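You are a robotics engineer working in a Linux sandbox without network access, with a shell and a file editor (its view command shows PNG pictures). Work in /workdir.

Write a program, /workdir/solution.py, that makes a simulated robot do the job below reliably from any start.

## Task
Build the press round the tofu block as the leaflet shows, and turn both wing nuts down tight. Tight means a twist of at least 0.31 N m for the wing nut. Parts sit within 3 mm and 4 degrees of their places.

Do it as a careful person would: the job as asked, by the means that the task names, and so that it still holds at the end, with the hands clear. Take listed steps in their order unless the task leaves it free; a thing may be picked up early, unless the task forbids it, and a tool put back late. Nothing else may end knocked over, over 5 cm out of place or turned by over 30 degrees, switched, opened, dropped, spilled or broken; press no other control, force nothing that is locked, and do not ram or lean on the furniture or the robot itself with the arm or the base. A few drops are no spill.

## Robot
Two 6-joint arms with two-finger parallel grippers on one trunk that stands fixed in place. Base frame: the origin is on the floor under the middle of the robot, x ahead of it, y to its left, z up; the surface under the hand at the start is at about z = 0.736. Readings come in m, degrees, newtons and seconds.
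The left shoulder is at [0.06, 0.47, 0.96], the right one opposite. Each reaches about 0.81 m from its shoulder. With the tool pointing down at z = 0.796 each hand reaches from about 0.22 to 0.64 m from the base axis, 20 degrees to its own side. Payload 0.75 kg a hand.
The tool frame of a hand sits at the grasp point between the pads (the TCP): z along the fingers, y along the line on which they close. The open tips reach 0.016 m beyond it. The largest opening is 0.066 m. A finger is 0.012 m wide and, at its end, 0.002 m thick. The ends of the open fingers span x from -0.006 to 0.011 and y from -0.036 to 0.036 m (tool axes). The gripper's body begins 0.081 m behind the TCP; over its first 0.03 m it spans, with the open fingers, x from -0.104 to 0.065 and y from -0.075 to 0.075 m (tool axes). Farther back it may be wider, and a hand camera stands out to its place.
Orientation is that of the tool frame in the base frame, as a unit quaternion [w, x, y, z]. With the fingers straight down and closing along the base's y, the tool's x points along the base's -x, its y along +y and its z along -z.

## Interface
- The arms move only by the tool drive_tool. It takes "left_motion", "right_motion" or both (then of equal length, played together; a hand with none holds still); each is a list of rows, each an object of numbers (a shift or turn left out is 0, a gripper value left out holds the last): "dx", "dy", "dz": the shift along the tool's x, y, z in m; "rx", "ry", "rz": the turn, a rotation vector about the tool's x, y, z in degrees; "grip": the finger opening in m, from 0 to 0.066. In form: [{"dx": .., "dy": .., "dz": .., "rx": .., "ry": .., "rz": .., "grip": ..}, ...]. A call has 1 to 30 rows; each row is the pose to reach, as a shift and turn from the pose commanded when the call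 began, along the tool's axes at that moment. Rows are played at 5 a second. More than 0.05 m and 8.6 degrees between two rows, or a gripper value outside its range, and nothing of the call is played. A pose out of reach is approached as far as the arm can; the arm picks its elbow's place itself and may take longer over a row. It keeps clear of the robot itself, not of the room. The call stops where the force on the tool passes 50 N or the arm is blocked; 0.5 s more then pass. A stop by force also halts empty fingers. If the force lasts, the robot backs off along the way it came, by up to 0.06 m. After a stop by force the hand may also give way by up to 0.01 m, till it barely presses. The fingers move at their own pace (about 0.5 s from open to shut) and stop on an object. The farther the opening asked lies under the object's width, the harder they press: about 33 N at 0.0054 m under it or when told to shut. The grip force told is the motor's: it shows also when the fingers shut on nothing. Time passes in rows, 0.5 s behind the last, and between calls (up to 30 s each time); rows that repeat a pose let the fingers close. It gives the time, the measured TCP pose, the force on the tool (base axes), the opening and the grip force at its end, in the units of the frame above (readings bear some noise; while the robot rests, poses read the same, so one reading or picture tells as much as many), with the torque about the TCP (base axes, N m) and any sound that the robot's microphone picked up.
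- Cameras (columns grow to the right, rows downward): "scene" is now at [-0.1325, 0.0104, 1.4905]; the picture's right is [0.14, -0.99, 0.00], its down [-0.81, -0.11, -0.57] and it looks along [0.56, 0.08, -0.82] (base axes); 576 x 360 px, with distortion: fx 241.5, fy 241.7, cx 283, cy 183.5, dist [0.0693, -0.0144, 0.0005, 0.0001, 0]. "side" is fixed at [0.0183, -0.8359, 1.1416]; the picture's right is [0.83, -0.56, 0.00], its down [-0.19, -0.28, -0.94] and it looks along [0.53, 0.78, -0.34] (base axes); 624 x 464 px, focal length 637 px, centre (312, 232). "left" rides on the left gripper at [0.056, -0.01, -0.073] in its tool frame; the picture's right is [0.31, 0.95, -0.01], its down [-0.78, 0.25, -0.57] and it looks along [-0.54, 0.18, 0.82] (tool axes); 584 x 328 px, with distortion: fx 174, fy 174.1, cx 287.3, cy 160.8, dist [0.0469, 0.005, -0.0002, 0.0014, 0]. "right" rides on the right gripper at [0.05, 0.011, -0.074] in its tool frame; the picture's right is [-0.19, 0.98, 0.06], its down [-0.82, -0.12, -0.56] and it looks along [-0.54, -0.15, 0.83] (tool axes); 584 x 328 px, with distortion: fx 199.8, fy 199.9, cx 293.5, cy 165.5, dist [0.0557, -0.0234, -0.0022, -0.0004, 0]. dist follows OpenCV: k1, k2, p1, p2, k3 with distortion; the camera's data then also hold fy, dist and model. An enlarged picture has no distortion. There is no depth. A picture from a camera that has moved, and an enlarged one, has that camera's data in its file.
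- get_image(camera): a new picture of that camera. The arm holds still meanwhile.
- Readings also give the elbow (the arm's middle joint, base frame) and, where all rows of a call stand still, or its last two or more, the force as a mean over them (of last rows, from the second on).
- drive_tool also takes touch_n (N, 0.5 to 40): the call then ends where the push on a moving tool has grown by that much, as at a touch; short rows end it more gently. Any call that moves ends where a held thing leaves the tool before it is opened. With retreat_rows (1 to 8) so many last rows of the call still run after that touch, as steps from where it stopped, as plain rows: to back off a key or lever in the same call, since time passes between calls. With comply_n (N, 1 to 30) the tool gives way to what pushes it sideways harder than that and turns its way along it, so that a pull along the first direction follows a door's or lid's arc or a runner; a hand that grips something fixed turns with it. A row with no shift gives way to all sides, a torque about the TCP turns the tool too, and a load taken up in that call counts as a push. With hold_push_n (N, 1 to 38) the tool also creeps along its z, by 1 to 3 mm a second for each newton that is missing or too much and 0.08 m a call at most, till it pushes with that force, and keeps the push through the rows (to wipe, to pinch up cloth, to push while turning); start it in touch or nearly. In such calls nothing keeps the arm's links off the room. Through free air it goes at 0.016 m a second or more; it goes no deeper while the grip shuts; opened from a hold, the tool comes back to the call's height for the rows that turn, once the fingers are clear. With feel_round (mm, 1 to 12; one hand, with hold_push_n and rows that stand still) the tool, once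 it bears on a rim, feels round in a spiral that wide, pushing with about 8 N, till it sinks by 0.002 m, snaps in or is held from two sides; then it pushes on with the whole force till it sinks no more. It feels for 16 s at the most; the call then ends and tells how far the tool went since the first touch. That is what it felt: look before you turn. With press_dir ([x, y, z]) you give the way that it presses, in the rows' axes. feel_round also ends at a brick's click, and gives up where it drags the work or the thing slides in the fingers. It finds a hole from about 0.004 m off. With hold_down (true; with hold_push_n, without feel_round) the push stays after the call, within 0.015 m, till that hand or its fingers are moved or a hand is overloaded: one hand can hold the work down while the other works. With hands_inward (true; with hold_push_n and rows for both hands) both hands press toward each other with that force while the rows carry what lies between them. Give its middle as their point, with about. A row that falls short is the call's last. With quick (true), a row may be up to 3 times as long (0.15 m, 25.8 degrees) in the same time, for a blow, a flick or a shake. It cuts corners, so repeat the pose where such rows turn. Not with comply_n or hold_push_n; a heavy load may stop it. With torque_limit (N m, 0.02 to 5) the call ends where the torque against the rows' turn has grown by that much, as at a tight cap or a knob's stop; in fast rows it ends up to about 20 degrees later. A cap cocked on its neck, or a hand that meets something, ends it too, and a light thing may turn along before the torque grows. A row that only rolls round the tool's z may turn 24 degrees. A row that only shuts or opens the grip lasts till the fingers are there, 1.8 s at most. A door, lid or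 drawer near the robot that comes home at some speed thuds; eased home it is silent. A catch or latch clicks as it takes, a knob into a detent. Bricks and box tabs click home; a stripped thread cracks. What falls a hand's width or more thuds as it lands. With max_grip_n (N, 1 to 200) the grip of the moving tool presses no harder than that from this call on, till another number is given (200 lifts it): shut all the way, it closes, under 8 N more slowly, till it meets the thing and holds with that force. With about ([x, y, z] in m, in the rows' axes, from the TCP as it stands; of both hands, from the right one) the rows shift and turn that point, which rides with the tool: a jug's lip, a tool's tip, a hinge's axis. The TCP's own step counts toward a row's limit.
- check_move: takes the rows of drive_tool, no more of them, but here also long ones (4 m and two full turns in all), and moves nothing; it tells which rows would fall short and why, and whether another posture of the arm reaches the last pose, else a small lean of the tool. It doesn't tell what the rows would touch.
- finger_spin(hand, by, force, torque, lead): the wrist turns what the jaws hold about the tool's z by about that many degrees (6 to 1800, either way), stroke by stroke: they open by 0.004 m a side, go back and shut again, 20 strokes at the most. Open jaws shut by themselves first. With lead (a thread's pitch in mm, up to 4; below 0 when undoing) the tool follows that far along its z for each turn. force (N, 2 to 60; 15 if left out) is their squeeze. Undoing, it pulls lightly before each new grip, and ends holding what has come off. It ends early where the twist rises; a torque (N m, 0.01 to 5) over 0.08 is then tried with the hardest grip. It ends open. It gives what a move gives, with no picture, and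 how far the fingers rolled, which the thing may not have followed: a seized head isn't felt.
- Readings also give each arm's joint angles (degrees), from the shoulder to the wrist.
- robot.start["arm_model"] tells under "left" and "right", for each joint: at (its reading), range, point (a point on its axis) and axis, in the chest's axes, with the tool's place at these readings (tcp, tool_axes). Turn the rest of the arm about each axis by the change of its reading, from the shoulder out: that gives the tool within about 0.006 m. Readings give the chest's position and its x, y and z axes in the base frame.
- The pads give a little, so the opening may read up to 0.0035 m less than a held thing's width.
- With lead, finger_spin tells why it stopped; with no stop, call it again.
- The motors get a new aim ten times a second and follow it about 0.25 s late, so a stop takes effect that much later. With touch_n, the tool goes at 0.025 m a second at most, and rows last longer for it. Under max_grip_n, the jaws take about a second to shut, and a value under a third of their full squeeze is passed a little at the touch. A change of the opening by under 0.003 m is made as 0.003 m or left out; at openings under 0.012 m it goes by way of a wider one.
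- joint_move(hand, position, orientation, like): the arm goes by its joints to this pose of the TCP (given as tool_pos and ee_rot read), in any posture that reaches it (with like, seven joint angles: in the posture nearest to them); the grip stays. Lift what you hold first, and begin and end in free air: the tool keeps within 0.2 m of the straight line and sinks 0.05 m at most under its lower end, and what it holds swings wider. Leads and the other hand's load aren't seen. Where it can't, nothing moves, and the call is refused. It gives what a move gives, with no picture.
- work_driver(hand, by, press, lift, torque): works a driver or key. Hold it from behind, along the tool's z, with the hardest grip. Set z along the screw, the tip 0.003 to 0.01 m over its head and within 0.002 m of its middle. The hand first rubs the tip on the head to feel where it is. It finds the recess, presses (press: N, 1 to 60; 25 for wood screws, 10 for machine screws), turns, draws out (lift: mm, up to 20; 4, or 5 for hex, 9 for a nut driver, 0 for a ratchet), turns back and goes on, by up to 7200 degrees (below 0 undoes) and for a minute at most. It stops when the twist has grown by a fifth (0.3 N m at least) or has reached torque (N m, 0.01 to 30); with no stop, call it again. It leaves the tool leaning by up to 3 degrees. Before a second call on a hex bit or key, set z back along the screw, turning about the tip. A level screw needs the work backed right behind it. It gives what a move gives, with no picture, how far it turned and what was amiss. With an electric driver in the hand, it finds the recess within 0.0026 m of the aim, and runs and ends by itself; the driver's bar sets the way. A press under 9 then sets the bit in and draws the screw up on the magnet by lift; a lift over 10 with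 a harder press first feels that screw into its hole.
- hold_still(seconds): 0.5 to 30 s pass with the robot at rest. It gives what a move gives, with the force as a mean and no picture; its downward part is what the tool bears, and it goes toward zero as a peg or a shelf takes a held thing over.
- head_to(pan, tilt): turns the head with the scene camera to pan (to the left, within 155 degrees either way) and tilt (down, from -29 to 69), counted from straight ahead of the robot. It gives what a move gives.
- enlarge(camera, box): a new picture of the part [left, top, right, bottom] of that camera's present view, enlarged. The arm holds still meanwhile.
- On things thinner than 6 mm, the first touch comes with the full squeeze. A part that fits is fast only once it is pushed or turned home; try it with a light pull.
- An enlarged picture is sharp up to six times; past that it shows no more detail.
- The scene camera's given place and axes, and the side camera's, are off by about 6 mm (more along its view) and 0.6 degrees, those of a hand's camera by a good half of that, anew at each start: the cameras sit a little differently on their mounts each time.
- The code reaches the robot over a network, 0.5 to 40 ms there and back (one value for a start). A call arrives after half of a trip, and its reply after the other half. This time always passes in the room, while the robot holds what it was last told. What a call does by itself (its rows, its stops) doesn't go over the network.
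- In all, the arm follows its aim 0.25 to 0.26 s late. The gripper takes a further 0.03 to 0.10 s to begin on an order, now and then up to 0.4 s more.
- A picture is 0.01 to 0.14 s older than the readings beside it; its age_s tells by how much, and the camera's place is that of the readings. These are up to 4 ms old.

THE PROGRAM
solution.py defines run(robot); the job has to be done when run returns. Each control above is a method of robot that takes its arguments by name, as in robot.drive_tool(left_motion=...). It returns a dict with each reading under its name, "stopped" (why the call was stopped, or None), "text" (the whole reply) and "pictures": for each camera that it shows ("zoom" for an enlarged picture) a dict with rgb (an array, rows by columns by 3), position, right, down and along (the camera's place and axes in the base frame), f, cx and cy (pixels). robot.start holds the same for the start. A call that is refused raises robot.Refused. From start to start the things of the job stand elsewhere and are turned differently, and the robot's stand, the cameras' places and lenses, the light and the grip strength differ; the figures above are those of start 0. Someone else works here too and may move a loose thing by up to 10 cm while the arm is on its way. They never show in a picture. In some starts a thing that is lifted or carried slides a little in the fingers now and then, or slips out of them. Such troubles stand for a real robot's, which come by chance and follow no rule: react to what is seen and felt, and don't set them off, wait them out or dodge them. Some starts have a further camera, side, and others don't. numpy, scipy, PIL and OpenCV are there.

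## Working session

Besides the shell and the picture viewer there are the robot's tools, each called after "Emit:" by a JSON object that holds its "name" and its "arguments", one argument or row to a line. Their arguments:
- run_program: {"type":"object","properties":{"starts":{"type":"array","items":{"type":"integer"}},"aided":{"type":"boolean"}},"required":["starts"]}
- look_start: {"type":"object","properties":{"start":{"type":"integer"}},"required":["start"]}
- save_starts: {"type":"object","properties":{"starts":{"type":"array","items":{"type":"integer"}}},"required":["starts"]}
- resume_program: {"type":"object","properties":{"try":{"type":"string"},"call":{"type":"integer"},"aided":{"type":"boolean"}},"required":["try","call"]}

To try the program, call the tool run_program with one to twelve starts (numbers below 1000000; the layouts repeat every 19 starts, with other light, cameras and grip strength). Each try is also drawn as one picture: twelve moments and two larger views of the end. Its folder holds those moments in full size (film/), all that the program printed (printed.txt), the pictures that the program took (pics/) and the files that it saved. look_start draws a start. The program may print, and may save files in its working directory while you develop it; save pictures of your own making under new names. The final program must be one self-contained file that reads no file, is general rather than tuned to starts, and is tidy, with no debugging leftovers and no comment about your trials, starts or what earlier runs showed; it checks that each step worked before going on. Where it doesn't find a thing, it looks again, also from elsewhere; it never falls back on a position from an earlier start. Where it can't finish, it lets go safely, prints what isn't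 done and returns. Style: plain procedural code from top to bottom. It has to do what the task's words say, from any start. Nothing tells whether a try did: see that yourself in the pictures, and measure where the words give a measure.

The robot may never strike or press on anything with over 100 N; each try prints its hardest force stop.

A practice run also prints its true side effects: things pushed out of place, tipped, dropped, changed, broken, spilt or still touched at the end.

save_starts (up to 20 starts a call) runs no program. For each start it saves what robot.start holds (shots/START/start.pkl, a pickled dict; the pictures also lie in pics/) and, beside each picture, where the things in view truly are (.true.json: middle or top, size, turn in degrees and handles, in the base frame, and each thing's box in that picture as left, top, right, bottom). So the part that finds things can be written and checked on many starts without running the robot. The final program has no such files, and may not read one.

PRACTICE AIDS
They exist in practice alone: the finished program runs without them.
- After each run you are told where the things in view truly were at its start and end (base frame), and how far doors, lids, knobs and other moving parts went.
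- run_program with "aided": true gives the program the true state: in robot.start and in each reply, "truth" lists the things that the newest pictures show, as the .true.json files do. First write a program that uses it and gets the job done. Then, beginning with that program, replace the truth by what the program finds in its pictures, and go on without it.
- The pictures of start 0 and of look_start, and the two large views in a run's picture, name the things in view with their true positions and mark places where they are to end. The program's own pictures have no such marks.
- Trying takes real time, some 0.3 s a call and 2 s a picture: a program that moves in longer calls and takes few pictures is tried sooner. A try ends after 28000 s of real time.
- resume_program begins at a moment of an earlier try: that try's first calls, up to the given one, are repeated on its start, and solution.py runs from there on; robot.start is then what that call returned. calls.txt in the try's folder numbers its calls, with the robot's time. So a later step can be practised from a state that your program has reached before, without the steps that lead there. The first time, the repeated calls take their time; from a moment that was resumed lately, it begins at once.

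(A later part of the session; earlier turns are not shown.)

```bash
cd /workdir; cat src/h_plan.py
```

```text
# ---------------------------------------------------------------- choosing grips and ways

# Ways to pinch a part, in mm: turns of the closing line, width, places along and across that line, heights of the
# fingertips, top of the faces.
PINCHES = {"tofu": [([0], 50, [0], (0, 10, 20, 32, 44), (12, 15, 22), 38)],
           "dish": [([90], 3, [70.5], (0, 12, 24), (6, 7.5), 12), ([0], 3, [37.5], (0, 28, 56), (6, 7.5), 12)],
           "narrow side": [([0], 12, [0], (0, 20, 40, 52), (7, 11), 20), ([90], 11.25, [79.4], (0,), (12.5, 14), 20)],
           "wide end": [([0], 12, [0], (0, 10, 20, 47), (26, 32), 40)],
           "wide side": [([0], 12, [0], (0, 20, 40, 52), (25, 30, 32), 40)],
           "narrow end": [([0], 12, [0], (0, 10, 20, 47), (7, 11), 20)],
           "plate": [([0], 24, [0], (0, 14, 27), (17, 22, 25), 33)],
           "bar": [([0], 28, [0], (0, 20, 45, 80, 108), (5, 9, 12), 18)],
           "collar": [(range(0, 180, 15), 21, [0], (0,), (4, 6), 10)],
           "nut": [([-20, 0, 20], 16, [0], (0,), (4, 6), 10), ([90], WING_SPAN, [0], (0,), (9,), 20),
                   ([0], WING, [0], (15, 17), (11,), 19)]}
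# Ways to pinch a part that has fallen over, from any side: closing line, width, and x, y and z of the middle.
FALLEN_PINCHES = {"tofu": [(Y, 50, (0,), 0, (20,)), (Z, 40, (0,), 10, (20,))],
                  "narrow side": [(X, 11.25, (79.4,), 0, (15, 16.5)), (Y, 12, (0, 40), 0, (4, 10)),
                                  (Z, 20, (0, 40), 0, (10,))],
                  "wide end": [(X, 11.25, (47.4,), 0, (3.5, 5, 35, 36.5)), (Y, 12, (0, 20), 0, (10, 30)),
                               (Z, 40, (0, 20), 0, (20,))],
                  "wide side": [(X, 11.25, (79.4,), 0, (3.5, 5, 35, 36.5)), (Y, 12, (0, 40), 0, (10, 30)),
                                (Z, 40, (0, 40), 0, (20,))],
                  "narrow end": [(Y, 12, (20,), 0, (10,)), (Z, 20, (18,), 0, (10,))],
                  "plate": [(Y, 55, (0, 20), 0, (6,)), (Y, 24, (0, 20), 0, (23,)), (Z, 12, (0, 20), 19, (6,))],
                  "bar": [(Y, 28, (0, 45), 0, (9,)), (Z, 18, (0, 45), 5, (9,))],
                  "collar": [(X, 21, (0,), 0, (5,)), (Z, 10, (0,), 0, (5,))],
                  "nut": [(X, WING_SPAN, (0,), 0, (11.5, 14))]}
# By how many degrees a part may lean when it is let go, and still come to stand.
RIGHTING = {"tofu": 46, "narrow side": 12, "wide end": 7, "wide side": 7, "narrow end": 12, "plate": 55, "bar": 50,
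            "collar": 50, "nut": 38}
TILTS, LEANS = (0, 12, 24, 34, 42, 48), (0, 7, 15, 22, 29, 36, 42)
SAFE_OFFSET = {"tofu": 12, "plate": 25}
FINGERTIP = np.r_[2.7, 0, TIP] * MM


def both_signs(values):
    return sorted({sign * value for value in values for sign in (-1, 1)})


def combinations(*choices):
    return np.array(list(itertools.product(*choices)), float).T


def pinch_poses(tips, spin, tilt, lean, flip):
    """Tool poses with the fingertips at these points, tilted about the closing line and leaning across it."""
    poses = np.tile(np.eye(4), (len(spin), 1, 1))
    poses[:, :3, :3] = (Rotation.from_euler("ZYX", np.c_[spin, 180 + tilt, lean] * DEG)
                        * Rotation.from_rotvec(np.outer(flip * DEG, Z))).as_matrix()
    poses[:, :3, 3] = tips
    return poses @ shift(-FINGERTIP)


def fallen(part):
    return part["pose"][2, 2] < 0.9


def slant_costs(tools, most=52):
    slant = np.arccos(np.clip(-tools[..., 2, 2], -1, 1)) / DEG
    return np.where(slant < most, 0.3 * (slant / 45) ** 2 + 2 * ramp(slant, 40, 52) ** 2, np.inf)


def upright_grips(part, spins, width, sides, places, heights, top):
    """Grips from above on a standing part. A board that is pinched askew settles square."""
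    kind, size, safe = part["kind"], part["shape"]["size"], SAFE_OFFSET.get(part["kind"], 45)
    side, place, tilt, lean, spin, height, flip = combinations(
        *(both_signs(values) for values in (sides, places, TILTS, LEANS if len(places) > 1 else (0,))),
        spins, heights, (0, 180))
    tips = Rotation.from_rotvec(np.outer(spin * DEG, Z)).apply(np.c_[place, side, height]) * size
    depth = top - height - width / 2 * abs(np.tan(lean * DEG)) * np.cos(tilt * DEG) + 5 * abs(np.sin(tilt * DEG))
    cost = (0.6 * (tilt / 45) ** 2 + (lean / 10) ** 2 + np.minimum((place / safe) ** 2, 1.5)
            + 0.05 * (height - heights[0]) + np.where(depth > 1, 6 * ramp(depth, 6, 1) ** 2, np.inf))
    balanced = (abs(place) < 1.2 * safe) & (kind != "dish") & ((lean == 0) | (kind != "tofu"))
    coaxial = shift(X * FINGERTIP * (width == WING_SPAN))
    return dict(pose=pinch_poses(tips, spin, tilt, lean, flip) @ coaxial,
                settled=pinch_poses(tips, spin, tilt, lean * (width not in (BOARD, WING)), flip) @ coaxial,
                placing=(tilt == 0) & (width == WING_SPAN) if kind == "nut" else balanced & (abs(lean) < 10),
                balanced=balanced, width=np.full(len(cost), width * size), depth=depth * size, cost=cost)


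def fallen_grips(part, line, width, places, aside, heights):
    size = part["shape"]["size"]
    *middle, tilt, lean, beyond, flip = combinations(
        both_signs(places), both_signs([aside]), heights, range(0, 360, 5), [0] if line[0] else both_signs(LEANS[::2]),
        (0, 2, 4), (0, 180))
    poses = turn(np.cross(Y, line) * 90 * DEG) @ pinch_poses(0, 0 * tilt, tilt, lean, flip)
    poses[:, :3, 3] += (np.transpose(middle) + poses[:, :3, 2] * (beyond - width * abs(lean) / 120)[:, None]) * size
    cost = slant_costs(part["pose"] @ poses) + 0.1 * (4 - beyond) + abs(middle[0]) / 150 + (lean / 12) ** 2
    return dict(pose=poses, settled=poses, placing=cost < 0, balanced=lean == 0, width=np.full(len(cost), width * size),
                depth=np.full(len(cost), 0.01), cost=cost)


def grips_on(cell, part):
    """Poses of the tool in the part's frame, with their widths and costs. One that has failed before costs more."""
    pinches, maker = (FALLEN_PINCHES, fallen_grips) if fallen(part) else (PINCHES, upright_grips)
    families = [maker(part, *pinch) for pinch in pinches[part["kind"]]]
    grips = {name: np.concatenate([family[name] for family in families]) for name in families[0]}
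    return ranked(grips, sum(0.6 * (abs(grips["pose"] - pose).max((1, 2)) < 0.05)
                             for kind, pose in cell["failed grips"] if kind == part["kind"]))


def subset(grips, which):
    return {name: values[which] for name, values in grips.items()}


def ranked(grips, extra):
    """The grips with that much more cost, the cheapest first and without those that can't be."""
    costs = grips["cost"] + extra
    return subset(dict(grips, cost=costs), np.argsort(costs)[:np.isfinite(costs).sum()])


def obstacles(cell, *but):
    """What a hand has to keep clear of. Guards keep it well off the tofu's top and out from under the bar."""
    guards = [dict(shape=cell["shapes"][part["kind"] + " guard"], pose=part["pose"])
              for part in cell["built"] if part["kind"] in ("tofu", "bar") and not among(part, but)]
    return [body for body in cell["parts"] + cell["fixtures"] if not among(body, but)] + guards


def reach_costs(arm, poses):
    joints = joints_for(arm, poses)
    costs = (ramp(joints[..., 2], 55 * DEG, 26 * DEG) ** 2 + ramp(joints[..., 4], 35 * DEG, 14 * DEG) ** 2
             + ramp(abs(joints[..., 5]), 150 * DEG, 168 * DEG) + 0.5 * ramp(joints[..., 1], 66 * DEG, 69 * DEG))
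    return np.where(within_limits(joints), costs, np.inf)


def room_costs(arm, poses, openings, bodies, wanted):
    """What it costs that the hand has less than the wanted room; room under the fingertips counts threefold."""
    rooms = np.zeros(len(poses))
    for opening in np.unique(openings):
        own = poses[openings == opening]
        shape = gripper_shape(min(opening, OPEN), arm["mount"][:3, 3])
        room = gaps(shape, own, bodies, wanted)
        tight = (room > 0) & (room < wanted)
        room[tight] = np.minimum(3 * room[tight], gaps(shape, shift(Z * 4 * MM) @ own[tight], bodies, wanted))
        rooms[openings == opening] = np.minimum(room, 3 * (lowest(shape, own) - TABLE))
    return np.where(rooms > 0, 4 * ramp(rooms, wanted, 0) ** 2, np.inf)


def hand_costs(arm, poses, openings, bodies, wanted, hover=HOVER):
    """How hard it is for the arm to come down to these poses with the wanted room round its hand; inf if it can't."""
    costs = np.maximum(reach_costs(arm, poses), reach_costs(arm, shift(Z * hover) @ poses))
    reached = np.isfinite(costs)
    costs[reached] += room_costs(arm, poses[reached], np.broadcast_to(openings, costs.shape)[reached], bodies, wanted)
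    return costs


def openings_for(widths):
    return np.clip(widths + np.c_[[26, 16, 8]] * MM, 0.013, OPEN)


def pick_obstacles(cell, part):
    return obstacles(cell, part) if part["kind"] == "dish" else obstacles(cell)


def pick_options(cell, arm, part, grips):
    """The grips by which the arm can take the part, each with its opening, the best first."""
    poses, openings = part["pose"] @ grips["pose"], openings_for(grips["width"])
    costs = np.array([hand_costs(arm, poses, opening, pick_obstacles(cell, part), 7 * MM) for opening in openings])
    return ranked(dict(grips, opening=np.choose(costs.argmin(0), openings)), costs.min(0))


def place_costs(cell, arm, part, aims, tools, widths):
    """For each aim (a pose for the part, and how far above it must hover) and grip, how hard it is to get there."""
    return np.array([hand_costs(arm, aim["pose"] @ tools, widths + 4 * MM, obstacles(cell, part), 5 * MM, aim["hover"])
                     for aim in aims])


def placing_grips(cell, arm, part, aims, grips):
    """The grips by which the arm can put the part in, the best first. It may swing a little between the fingers."""
    grips = subset(grips, grips["placing"])
    tools, firsts, same = np.unique(grips["settled"], axis=0, return_index=True, return_inverse=True)
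    costs = [place_costs(cell, arm, part, aims, tools @ turn(Y * swing * DEG, FINGERTIP), grips["width"][firsts]).min(0)
             for swing in (0, -3, 3)]
    return ranked(grips, (costs[0] + np.isinf(costs[1:]).sum(0))[same.ravel()])


def rest_options(arm, part, tools, widths, slant=52):
    """Ways to leave the part on the table, and what each costs with each grip. Under 10, it comes to stand.

    A narrow end that lies flat can only be stood up by way of its end; what is upside down is first tipped over.
    """
    kind, shares = part["kind"], np.linspace(0, 1, 5)
    rests = [(0, RIGHTING[kind] * share + over, 1.5 * share ** 2)
             for share in shares for over in {0, -180 * (kind in REVERSIBLE)}]
    rests += [(90, 0, 10)] * (kind == "narrow end") + [(0, 90, 20), (0, 125, 30), (0, 140, 30)]
    pitch, roll, cost = np.r_[rests, np.multiply(rests, [-1, -1, 1])].T
    poses = lying_poses(part["shape"], np.c_[np.zeros((len(cost), 4)), pitch, roll] * DEG)
    costs = [slant_costs(pose @ tools, slant) + room_costs(arm, pose @ tools, widths + 0.01, [], 7 * MM)
             for pose in poses]
    return poses, cost[:, None] + costs


def righting_grips(arm, part, grips):
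    """The grips that bring a fallen part nearest to standing, the best first."""
    grips = subset(grips, grips["balanced"])
    costs = rest_options(arm, part, grips["pose"], grips["width"])[1].min(0)
    costs -= (costs + room_costs(arm, part["pose"] @ grips["pose"], grips["width"] + 0.01, [part], MM)).min(initial=99)
    return ranked(grips, np.where(costs < 6, costs.clip(0), np.inf))


def free_motions(cell, group, keep_clear=()):
    """Motions over the table that would leave these parts at a free spot."""
    origin = group[0]["pose"][:3, 3]
    places = np.mgrid[0.28:0.66:0.025, -0.55:0.56:0.025, 0:1].reshape(3, -1).T + Z * origin[2]
    turns = [turn(Z * yaw * DEG, origin) for yaw in range(-90, 91, 15)]
    places = places[np.linalg.norm(places - origin, axis=1) < (0.75 if group[0]["kind"] == "nut" else 0.3)]
    motions = np.array([shift(place - origin) @ yaw for place in places for yaw in turns])
    for part in group:
        spots = motions @ part["pose"]
        far = (spots[:, 0, :3] @ part["shape"]["corners"].T).max(1) + spots[:, 0, 3]
        room = gaps(part["shape"], spots, obstacles(cell, *group) + list(keep_clear))
        motions = motions[(far < 0.68) & (room > 0.02)]
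    return motions


def slide_track(origin, motions):
    """The motions on the way to these, for a slide in which the origin goes straight."""
    start = shift(origin)
    return np.array([[twist(whole * share, origin) for share in np.linspace(0, 1, 9)[1:]]
                     for whole in (difference(start, motion @ start) for motion in motions)]).reshape(-1, 8, 4, 4)


def staging_plan(cell, group, motions, onward):
    """The best way to give the parts one of these motions by the last of them; onward is what each motion costs."""
    best, part = dict(cost=np.inf), group[-1]
    origin, others = group[0]["pose"][:3, 3], obstacles(cell, *group)
    shifts = (motions @ np.r_[origin, 1])[:, :3] - origin
    costs = onward + 3 * np.linalg.norm(shifts, axis=1) + 0.5 * (1 - motions[:, 0, 0])
    good = np.argsort(costs)[:min(np.isfinite(costs).sum(), 600)]
    tracks, costs = slide_track(origin, motions[good]) @ part["pose"], costs[good]
    room = gaps(part["shape"], tracks.reshape(-1, 4, 4), others).reshape(-1, 8)
    slides = room.min(1, initial=1) > min(8 * MM, gaps(part["shape"], [part["pose"]], others)[0])
    for arm in cell["arms"] if len(good) else []:
        options = pick_options(cell, arm, part, grips_on(cell, part))
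        reaching = (subset(options, number) for number, tool in enumerate(options["settled"])
                    if np.isfinite(costs + reach_costs(arm, shift(Z * HOVER) @ tracks[:, -1] @ tool)).any())
        for grip in itertools.islice(reaching, 80):
            tools = tracks @ [between(grip["pose"], grip["settled"], share) for share in np.linspace(0, 1, 9)[1:]]
            totals = grip["cost"] + costs + np.where(slides, 0, 0.7 if grip["balanced"] else np.inf)
            few = np.argsort(totals + reach_costs(arm, tools[:, -1]))[:8]
            if totals[few].min() < best["cost"]:
                on_way = hand_costs(arm, tools[few].reshape(-1, 4, 4), grip["opening"], others, 7 * MM).reshape(-1, 8)
                sliding_too = slides[few] & (on_way.max(1) < on_way[:, -1] + 1 + grip["cost"])
                totals = grip["cost"] + costs[few] + np.where(
                    sliding_too, on_way.max(1), on_way[:, -1] + (0.7 if grip["balanced"] else np.inf))
                if totals.min() < best["cost"]:
                    best = dict(cost=totals.min(), arm=arm, part=part, grip=grip, group=group,
                                slide=sliding_too[totals.argmin()], tools=tools[few[totals.argmin()]],
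                                spot=tracks[few[totals.argmin()], -1])
    return best


def with_dish(cell, part):
    """The part, and its dish if it lies on one."""
    return [part] + [dish for dish in parts_of(cell, "dish")
                     if part["kind"] == "tofu" and length(centre_of(dish) - centre_of(part)) < 0.04]


def retake_costs(arm, part, grips, motions, others):
    """For each motion of the part, how hard it would be afterwards to take it by the best of these grips."""
    result = np.full(len(motions), np.inf)
    for number in range(min(len(grips["cost"]), 12)):
        tool, openings = part["pose"] @ grips["pose"][number], openings_for(grips["width"][number])[:, 0]
        cost = grips["cost"][number] + room_costs(arm, np.array([tool] * 3), openings, [part], 7 * MM).min()
        open_yet = result > cost + reach_costs(arm, motions @ tool) + 0.3
        result[open_yet] = np.minimum(result[open_yet],
                                      cost + hand_costs(arm, motions[open_yet] @ tool, openings[0], others, 0.015))
    return result


def plan_transfer(cell, part, aims):
    """How to take the part: to one of its aims or to stand it up, or first to a spot where it can be gripped better."""
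    group, grips = with_dish(cell, part), grips_on(cell, part)
    placings = [(arm, righting_grips(arm, part, grips) if fallen(part) else placing_grips(cell, arm, part, aims, grips))
                for arm in cell["arms"]]
    plans = [dict(cost=np.inf)]
    for arm, placing in placings:
        options = pick_options(cell, arm, part, placing)
        plans += [dict(cost=cost, arm=arm, part=part, grip=subset(options, 0)) for cost in options["cost"][:1]]
    detour = 2 if part["kind"] == "tofu" else 1.2
    if cheapest(plans)["cost"] > detour:
        motions = free_motions(cell, group)
        onward = [retake_costs(arm, part, placing, motions, obstacles(cell, *group)) for arm, placing in placings]
        plans.append(staging_plan(cell, group, motions, detour + np.min(onward, 0)))
        plans += [tow_plan(cell, group)] if len(group) > 1 else []
        if cheapest(plans)["cost"] > 8:
            above = motions @ shift(part["pose"][:3, 3] + Z * HOVER) @ turn(Y * np.pi)
            onward = np.min([reach_costs(arm, above) for arm in cell["arms"]], 0)
            onward[np.linalg.norm((above - part["pose"])[:, :2, 3], axis=1) < 0.05] = np.inf
            plans.append(staging_plan(cell, group, motions, 8 + onward))
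            plans += [drag_plan(cell, part)] if part["kind"] != "tofu" else []
    return cheapest(plans)


def touch_poses(arm, spot, beyond):
    """Tool poses, reaching out from the shoulder, in which the shut fingers lie on that spot and so many mm beyond."""
    bearing = np.arctan2(*(spot - arm["shoulder"])[1::-1]) / DEG
    spin, tilt, flip = combinations(bearing + np.r_[-25, 0, 25], (10, 18, 25, 32, 39, 45, 52, 58), (0, 180))
    poses = pinch_poses(spot, spin, -tilt, 0 * tilt, flip) @ shift(Z * beyond * MM)
    poses[:, :3, 3] += poses[:, :3, 0] * np.where(poses[:, 2:3, 0] > 0, 5 + 0.37 * beyond, -5 - 0.2 * beyond) * MM
    return poses


def drag_plan(cell, part):
    """How to draw a part nearer without tipping it, with the shut fingers laid over a far edge of its top."""
    plans, others, shape = [], obstacles(cell, part), part["shape"]
    normals = unit(shape["face1"] + shape["face2"]) @ part["pose"][:3, :3].T
    edges = carry_points(part["pose"], shape["core"]) + shape["radius"][:, None] * normals
    feet = edges[edges[:, 2] < edges[:, 2].min() + MM]
    for arm in cell["arms"]:
        inward = unit((arm["shoulder"] - centre_of(part)) * [1, 1, 0])
        steadiness = ((feet @ inward).max() - edges @ inward) / (edges[:, 2] - feet[0, 2] + 2 * MM)
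        merits = normals @ (Z - inward) * (shape["trust"] == 1) * ramp(steadiness, 0.3, 1.1)
        spots = edges[merits >= 0.93 * merits.max()]
        for spot, aside in itertools.product(spots[len(spots) // 28::len(spots) // 14 + 1], (-30, 0, 30)):
            tools = touch_poses(arm, spot, 9)
            motion = shift(carry_points(turn(Z * aside * DEG), 0.06 * inward))
            costs = (hand_costs(arm, shift(Z * 6 * MM) @ tools, 0.0, others + [part], 4 * MM, 0.01)
                     + hand_costs(arm, motion @ tools, 0.0, others, 7 * MM, 0.015)) / 2
            costs += 9 + 3 * tools[:, 2, 2] + 0.3 * tools[:, 2, 0] + abs(aside) / 40
            costs += 4 * ramp(gaps(shape, [motion @ part["pose"]], others), 0.015, 0)
            plans.append(dict(cost=costs.min(), arm=arm, part=part, group=[part], tool=tools[costs.argmin()],
                              drag=motion))
    return cheapest(plans)


def tow_plan(cell, group):
    """How to draw the dish nearer with the shut fingers set just inside its rim, where there is no room to pinch it.

    They lean so far that their tips come first, and may nudge the tofu aside.
    """
    plans, others, dish = [], obstacles(cell, *group), group[-1]
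    *tips, tilt, lean, flip = combinations(range(-56, 57, 14), (-33, 33), [7], both_signs(TILTS), LEANS[4:], (0, 180))
    tools = dish["pose"] @ pinch_poses(np.transpose(tips) * dish["shape"]["size"], 0 * tilt, tilt,
                                       lean * np.sign(tips[1]), flip)
    ways = unit((tools @ shift(FINGERTIP) - dish["pose"])[:, :3, 3] * [1, 1, 0])
    motions = np.array([shift(0.07 * way) for way in ways])
    for arm in cell["arms"]:
        costs = np.mean([hand_costs(arm, poses, 0.0, others, 7 * MM) for poses in (tools, motions @ tools)], 0)
        costs += 7 + (lean + abs(tilt)) / 40 - 3 * ways @ unit((arm["shoulder"] - centre_of(dish)) * [1, 1, 0])
        costs += 4 * ramp(gaps(dish["shape"], motions @ dish["pose"], others), 0.015, 0)
        best = costs.argmin()
        plans.append(dict(cost=costs[best], arm=arm, part=dish, group=group, tool=tools[best], drag=motions[best]))
    return cheapest(plans)


def cheapest(plans):
    return min(plans, key=lambda plan: plan["cost"], default=dict(cost=np.inf))


def raised(arm, joints, level):
    """The joints with the tool lifted to that height over the table, drawn in where the reach needs it."""
    pose = shift(Z * max(0, TABLE + level - true_pose(arm, joints)[2, 3])) @ arm_frames(arm, joints)[-1]
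    wrist = carry_points(pose, -HAND * Z) - arm["shoulder"]
    excess = max(0, length(wrist[:2]) - np.sqrt(0.601 ** 2 - wrist[2] ** 2))
    return np.clip(solve_joints(arm, shift(-unit(wrist * [1, 1, 0]) * excess) @ pose), LOWEST, HIGHEST)


def clear_path(cell, arm, goal):
    """The lowest way to these joints on which the hand and its load keep clear of everything."""
    hand = gripper_shape(max(arm["opening"], arm["grip"]), arm["mount"][:3, 3])
    loads = [(hand, np.eye(4))] + ([(arm["held"]["shape"], arm["hold"])] if arm["held"] else [])
    bodies = obstacles(cell, arm["held"])
    for level in np.arange(0.03, 0.31, 0.03):
        path = [raised(arm, arm["joints"], level), raised(arm, goal, level), goal]
        poses = np.array([true_pose(arm, joints) for joints in np.linspace(path[0], path[1], 30)])
        if all(min(gaps(shape, poses @ hold, bodies).min(), lowest(shape, poses @ hold).min() - TABLE) > 0.014
               for shape, hold in loads):
            break
    return path


def travel(cell, arm, goal):
    follow(cell, [(arm, clear_path(cell, arm, goal))], 0.02 if arm["held"] else 0.03)
    forget_error(arm, LOCAL)


def parked_joints(arm):
    return solve_joints(arm, shift((0.26, 0.62 * np.sign(arm["shoulder"][1]), TABLE + 0.28)) @ turn(Y * np.pi))


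def park(cell, *but):
    """Takes the arms out of the head's view and out of each other's way. If one is barred, the other goes first."""
    for arm in cell["arms"]:
        if not among(arm, but) and length(arm["joints"] - parked_joints(arm)) > 10 * DEG:
            try:
                travel(cell, arm, parked_joints(arm))
            except Failed:
                park(cell, *but, arm)
                travel(cell, arm, parked_joints(arm))
```

```bash
cd /workdir; cat src/f_motion.py; cat src/n_run.py
```

```text
# ---------------------------------------------------------------- moving the arms
# A joint comes to rest short of its command, by an amount that depends on the way it went. The command leads by that.

SIDES = ("left", "right")
OPEN, HOVER = 0.066, 0.035
WEIGHTS = {"tofu": 2.5, "plate": 0.8, "bar": 0.8, "wide side": 0.5, "wide end": 0.3, "narrow side": 0.25}


def new_arm(start, side):
    model = start["arm_model"][side]
    chest = shift(start["chest position"])
    chest[:3, :3] = np.transpose(start["chest axes"])
    tool = shift(model["tcp"])
    tool[:3, :3] = Rotation.from_matrix(np.transpose(model["tool_axes"])).as_matrix()
    arm = dict(side=side, shoulder=carry_points(chest, model["point"][1]), error=0 * ERROR_SPREAD,
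               doubt=np.diag(ERROR_SPREAD ** 2), mount=inverse(chest @ tool) @ camera_pose(start["pictures"][side]),
               grey=table_grey(start["pictures"][side]), learned=np.zeros((2, 6)), grip=OPEN, held=None)
    note_readings(arm, start)
    return arm


def note_readings(arm, reply):
    side = arm["side"]
    arm["angles"] = reply[side + "_joint angles"]
    sense = -1 if side == "left" else 1
    joints = np.delete(arm["angles"], 2) * [sense, 1, 1, sense, 1, sense] * DEG
    frames = arm_frames(arm, joints)
    place = frames[-1, :3, 3]
    rates = np.cross(np.einsum("nij,nj->ni", frames[:-1, :3, :3], JOINT_AXES), place - frames[:-1, :3, 3]).T
    arm["joints"] = joints + np.linalg.pinv(rates) @ (reply[side + "_tool_pos"] - place)
    arm["opening"] = reply[side + "_width"]
    arm["twist"] = float(frames[-1, :3, 2] @ reply[side + "_ft_torque"])


def leads(arm, joints):
    """By how much the command must lead each joint when it falls (first row) and when it grows (second row)."""
    forearm = FOREARM * np.sin(joints[1] + joints[2])
    radius = UPPER_ARM * np.sin(joints[1] + UPPER_ARM_LEAN) + forearm
    usual = [[-0.3, -4.2 * radius, -3.3 * forearm, -0.07, -0.3, -0.2], [0.3, -0.45, -0.1, 0.07, -0.15, 0.2]]
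    weight = WEIGHTS.get(arm["held"]["kind"], 0) if arm["held"] else 0
    return (usual - 0.4 * weight * np.r_[0, radius, forearm, 0, 0, 0]) * DEG + arm["learned"]


def take_command(cell, arm):
    """Commands the arm to stay where it is, so that its command is known."""
    arm["command"] = arm["joints"] + leads(arm, arm["joints"]).mean(0)
    pose = arm_frames(arm, arm["command"])[-1]
    orientation = np.roll(Rotation.from_matrix(pose[:3, :3]).as_quat(), 1)
    try:
        note_readings(arm, cell["robot"].joint_move(hand=arm["side"], position=pose[:3, 3].tolist(),
                                                    orientation=orientation.tolist(), like=arm["angles"]))
    except cell["robot"].Refused:
        arm["command"] = arm["joints"]


def play(cell, tracks, **options):
    """Plays rows of joint commands, given as (arm, rows) for one arm or both. Rows that are too long are split."""
    tracks = [(arm, np.r_[[arm["command"]], commands]) for arm, commands in tracks]
    marks = np.r_[0, np.cumsum(np.ceil(np.max([row_counts(arm, commands, 0.048) for arm, commands in tracks], 0)))]
    for first in range(1, int(marks[-1]) + 1, 30):
        motions = {}
        for arm, commands in tracks:
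            origin = inverse(arm_frames(arm, arm["command"])[-1])
            motions[arm["side"] + "_motion"] = rows = []
            for command in interpolate(np.arange(first, marks[-1] + 1)[:30], marks, commands):
                step = origin @ arm_frames(arm, command)[-1]
                values = np.r_[step[:3, 3], turn_vector(step) / DEG, arm["grip"]]
                rows.append(dict(zip(("dx", "dy", "dz", "rx", "ry", "rz", "grip"), values.tolist())))
                arm["command"] = command
        reply = cell["robot"].drive_tool(**motions, **options)
        for arm in cell["arms"]:
            note_readings(arm, reply)
        if reply["stopped"] or "out of reach" in reply["text"]:
            for arm in cell["arms"]:
                take_command(cell, arm)
            raise Failed(reply["stopped"] or "a hand could not reach its aim")


def row_counts(arm, path, pace):
    """How many rows each leg of a joint path takes at so many metres a row. A hand that only rolls may go faster."""
    poses = [arm_frames(arm, joints)[-1] for joints in path]
    steps = np.array([difference(a, b) for a, b in zip(poses, poses[1:])])
    fastest = 7.5 * DEG + 0.2 * pace if np.ptp(path[:, :5], axis=0).any() else 20 * DEG
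    turns = np.linalg.norm(steps[:, 3:], axis=1) / min(fastest, pace / 0.12)
    return np.maximum(np.linalg.norm(steps[:, :3], axis=1) / pace, turns) + 1e-6


def follow(cell, paths, pace, learn=True):
    """Moves through joint readings, given as (arm, path) for one arm or both, easing in and out."""
    legs = len(paths[0][1])
    marks = np.linspace(0, legs, legs * int(np.ceil(16 / legs)) + 1)
    fine = [interpolate(marks, np.arange(legs + 1), np.r_[[arm["joints"]], path]) for arm, path in paths]
    counts = np.max([row_counts(arm, path, pace) for (arm, _), path in zip(paths, fine)], 0)
    rows = int(counts.sum() + 3)
    speeds = np.minimum(np.minimum(np.arange(rows), np.arange(rows)[::-1]) + 1, 3)
    progress = np.r_[0, np.cumsum(speeds)] / speeds.sum() * counts.sum()
    tracks, ways = [], []
    for (arm, _), path in zip(paths, fine):
        aims = interpolate(progress, np.r_[0, np.cumsum(counts)], path)
        commands, way = [arm["command"]], np.zeros(6)
        for before, aim in zip(aims, aims[1:]):
            way = np.where(abs(aim - before) > 1e-7, np.sign(aim - before), way)
            commands.append(np.where(way == 0, commands[-1], aim + np.choose(way > 0, leads(arm, aim))))
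        tracks.append((arm, commands[1:] + commands[-1:] * 2))
        ways.append(way)
    play(cell, tracks)
    if learn:
        for (arm, _), path, way in zip(paths, fine, ways):
            short = np.clip(path[-1] - arm["joints"], -DEG, DEG) * (way != 0)
            gain = 0.3 + np.r_[0.4, 0.4, 0.3, 0, 0, 0.15] * [way < 0, way > 0]
            arm["learned"] = np.clip(arm["learned"] + gain * short, -2 * DEG, 2 * DEG)


def straight_path(arm, goal):
    pose = hand_pose(arm)
    path = joints_for(arm, np.array([between(pose, goal, share) for share in np.linspace(0, 1, 9)[1:]]))
    path[:, 5] = np.unwrap(np.r_[arm["joints"][5], path[:, 5]])[1:]
    return np.clip(path, LOWEST - 0.7 * DEG, HIGHEST + 0.7 * DEG)


def move_straight(cell, arm, goal, pace):
    follow(cell, [(arm, straight_path(arm, goal))], pace)


def rise(cell, arm):
    move_straight(cell, arm, shift(Z * HOVER) @ hand_pose(arm), 8 * MM)


def set_grip(cell, arm, opening, force=200):
    """Moves the fingers. A gentle squeeze is built up slowly, which takes some seconds."""
    arm["grip"] = float(np.clip(opening, 0, OPEN))
    for limit in [5] * 4 + [force] * 3 if force < 15 else [force]:
        play(cell, [(arm, [arm["command"]] * 4)], max_grip_n=limit)
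        print('      grip', arm["opening"] / MM, cell["robot"].last[arm["side"] + "_gripper_force"]) if force < 15 else None


def weighed_misses(pose, goal, points):
    """How far points that ride with the tool are from their goals; height and slant count less than the rest."""
    shifts = (carry_points(goal, points) - carry_points(pose, points)) * [1, 1, 0.3]
    return np.r_[shifts.ravel() / np.sqrt(len(points)), 0.02 * difference(pose, goal)[3:]]


def step_to(cell, arm, goal, points, in_air=True, press=0.0):
    """A short, exact move of points that ride with the tool. Stiff joints stay still where the wrist can make up.

    press is how much farther down the shoulder alone is sent. A stiff joint that sticks is eased, lest it slip later.
    """
    joints = joints_for(arm, goal)
    joints[5] = arm["joints"][5] + wrap(joints[5] - arm["joints"][5])
    limited = np.clip(joints, LOWEST - 0.7 * DEG, HIGHEST + 0.7 * DEG)
    still = abs(limited - arm["joints"]) < np.r_[(0.15, 0, 0.7) if in_air else (0.4, 0, 1.9), 0, 0, 0] * DEG
    free = ~still & (limited == joints)
    joints = np.where(still, arm["joints"], limited)
    misses = [weighed_misses(true_pose(arm, joints + 1e-5 * way), goal, points) for way in np.eye(7, 6)]
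    joints[free] += np.linalg.lstsq((misses[6] - np.array(misses[:6])[free]).T / 1e-5, misses[6])[0]
    joints[1] += press / length((goal[:3, 3] - arm["shoulder"])[:2])
    if abs(joints[1] - arm["joints"][1]) < 0.07 * DEG:
        joints[1] = arm["joints"][1]
    follow(cell, [(arm, [joints])], 4 * MM, in_air)
    stuck = (joints - arm["joints"]) * ~still * [1, 0, 1, 0, 0, 0]
    if not in_air and abs(stuck).max() > 0.3 * DEG:
        play(cell, [(arm, [arm["command"] - stuck])])


def level_misses(arm, goal, points, change=0):
    return (carry_points(goal, points) - carry_points(true_pose(arm, arm["joints"] + change), points))[:, :2]


def steer(cell, arm, goal, points, keep, radius=0.0):
    """Brings points that ride with the tool over their goals by the wrist alone, by way of a circle if it has a radius.

    keep is the share of the joints' strain that is kept up against friction. With none, the wrist goes slack while
    the arm presses on.
    """
    misses = np.array([level_misses(arm, goal, points, 1e-5 * way).ravel() for way in np.eye(7, 6)[3:]])
    circle = np.r_[ring_ways(10 if radius else 1) * radius, np.zeros((2, 3))][:, :2]
    changes = (misses[3] + np.tile(circle, len(points))) @ np.linalg.pinv((misses[3] - misses[:3]) / 1e-5, 0.05)
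    strain = np.clip(arm["command"] - arm["joints"], -DEG, DEG)
    eased = arm["joints"] + keep * strain + (1 - keep) * leads(arm, arm["joints"]).mean(0)
    play(cell, [(arm, np.r_[(eased if keep else arm["command"])[:3], eased[3:]] + np.c_[0 * changes, changes])])


def centre(cell, arm, goal, points, tolerance, keep):
    for _ in range(8):
        print('      centre', difference(goal, hand_pose(arm)) / U6, '%.1f' % (np.linalg.norm(level_misses(arm, goal, points), axis=1).max() / MM))
        if np.linalg.norm(level_misses(arm, goal, points), axis=1).max() < tolerance:
            return
        steer(cell, arm, goal, points, keep)


def height_over(arm, goal, points):
    return (carry_points(hand_pose(arm), points) - carry_points(goal, points))[:, 2].mean()


def line_up(cell, arm, goal, points, tolerance, in_air=True):
    for _ in range(3):
        step_to(cell, arm, goal, points, in_air)
        if -1.5 * MM < height_over(arm, goal, points) < 2.5 * MM:
            break
    centre(cell, arm, goal, points, tolerance, 0.5)


def sink(cell, arm, goal, points, lowest_height=0.5 * MM):
    """Goes down till the points are that high over their goals or meet a light resistance. Gives their height."""
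    wanted = height = height_over(arm, goal, points)
    while height > lowest_height and height - wanted < 3 * MM:
        wanted, likely = min(wanted, height + 1.2 * MM) - 2.2 * MM, height - 1.2 * MM
        step_to(cell, arm, shift(Z * likely) @ goal, points, False, likely - wanted)
        height = height_over(arm, goal, points)
        print('      sink %.1f' % (wanted / MM), difference(goal, hand_pose(arm)) / U6)
    return height


# ---------------------------------------------------------------- the whole job

def dish_offset(cell):
    """How far the dish was slid and turned, as a share of what is allowed."""
    offsets = [offset_from(dish["pose"], dish["home"]) for dish in parts_of(cell, "dish") if "home" in dish]
    return max((max(length(offset[:2]) / 0.05, abs(offset[5]) / (30 * DEG)) for offset in offsets), default=0)


def return_dish(cell):
    cell["dish moves"] += 1
    review(cell)
    find_dish(cell, parts_of(cell, "dish")[0]["pose"])
    dish = parts_of(cell, "dish")[0]
    home = turned_like(dish["home"], dish["pose"])
    x, y, yaw = combinations(*[(-1, -0.5, 0, 0.5, 1)] * 3)
    spots = np.array([twist(offset, home[:3, 3]) @ home for offset in np.c_[x, y, 0 * x, np.outer(yaw, Z) * 12] * 0.02])
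    costs = np.where(gaps(dish["shape"], spots, obstacles(cell, dish)) > 4 * MM, x ** 2 + y ** 2 + yaw ** 2, np.inf)
    plan = staging_plan(cell, [dish], spots @ inverse(dish["pose"]), costs)
    if not np.isfinite(plan["cost"]):
        raise Failed("the dish can't be put back")
    print('DISH', plan['cost'], gd(plan['grip']), difference(plan['spot'], home) / U6)
    stage(cell, plan)


def steps_left(cell):
    """What is not done yet, in its order."""
    done = {"survey": cell["fixtures"], "base": cell["pulled"], **{kind: not free_places(cell, kind) for kind in STEPS},
            "dish": dish_offset(cell) < 0.72 or cell["dish moves"] > 2,
            "tightening": sum(nut["resisted"] > 1 for nut in built_nuts(cell)) == 2}
    return [step for step in done if not done[step]]


def do_step(cell, step, failures):
    if step == "survey":
        survey(cell, (0, 12, -12)[failures % 3])
    elif step == "base":
        pull_base(cell)
    elif step == "dish":
        return_dish(cell)
    elif step == "tightening":
        tighten_nuts(cell)
    else:
        build_in(cell, step)


def free_hand(cell, arm):
    """Stands the load somewhere safe if there still is one, and opens the fingers."""
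    part = arm["held"]
    lifted = part and length((part["pose"] - arm["taken_from"])[:3, 3]) > 4 * MM
    if lifted and not among(part, cell["built"]) and part["kind"] != "dish":
        set_grip(cell, arm, 0, grip_force(cell, part))
        if arm["opening"] < 2 * MM:
            arm["held"] = None
        else:
            move_straight(cell, arm, shift(Z * 0.02) @ hand_pose(arm), 5 * MM)
            see_load(cell, arm, 3)
            put_away(cell, arm, part["pose"])
    if any(length(centre_of(nut) - hand_pose(arm)[:3, 3]) < 0.025 for nut in built_nuts(cell)):
        set_grip(cell, arm, OPEN)
        rise(cell, arm)
    elif arm["held"] or arm["grip"] == 0:
        let_go(cell, arm)


def recover(cell):
    """Frees the hands and looks at everything anew. The part that was last handled is searched for afresh."""
    for arm in cell["arms"]:
        free_hand(cell, arm)
    for part, pose in cell.pop("last grips", ()):
        cell["failed grips"].append((part["kind"], pose))
        if part["kind"] != "dish" and not among(part, cell["built"]):
            forget_part(cell, part)
    review(cell)
    inspect(cell)


def withdraw(cell, arm):
    """Frees the hand and takes it away from the work."""
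    for _ in range(3):
        try:
            free_hand(cell, arm)
            park(cell, *(other for other in cell["arms"] if other is not arm))
            return
        except (Failed, cell["robot"].Refused) as trouble:
            print(f"Trouble in letting go: {trouble}.")


def report(cell):
    faults = steps_left(cell) + [f"the {part['kind']} is {astray(cell, part, 0) / MM:.0f} mm off its place"
                                 for part in cell["built"] if astray(cell, part, 0) > 3 * MM]
    faults += ["the dish is not back in its place"] * int(dish_offset(cell) > 1)
    print(f"Not done: {', '.join(faults)}." if faults else "The press is built and both nuts are tight.")


def new_cell(robot):
    """All that is known about the robot and the things on the table."""
    return {"robot": robot, "arms": [new_arm(robot.start, side) for side in SIDES], "parts": [], "built": [],
            "fixtures": [], "failed grips": [], "pulled": False, "rebuilt": False, "dish moves": 0}


def run(robot):
    """Does step after step. Where one fails, it frees the hands, looks at everything anew and goes on from there."""
    cell, failures = new_cell(robot), 0
    for _ in range(70):
        try:
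            if failures and "survey" not in steps_left(cell):
                recover(cell)
            do_step(cell, steps_left(cell)[0], failures)
            failures = 0
        except (Failed, robot.Refused) as trouble:
            print(f"Trouble: {trouble}.")
            failures += 1
        if failures > 5 or not steps_left(cell):
            break
    for arm in cell["arms"]:
        withdraw(cell, arm)
    report(cell)
```

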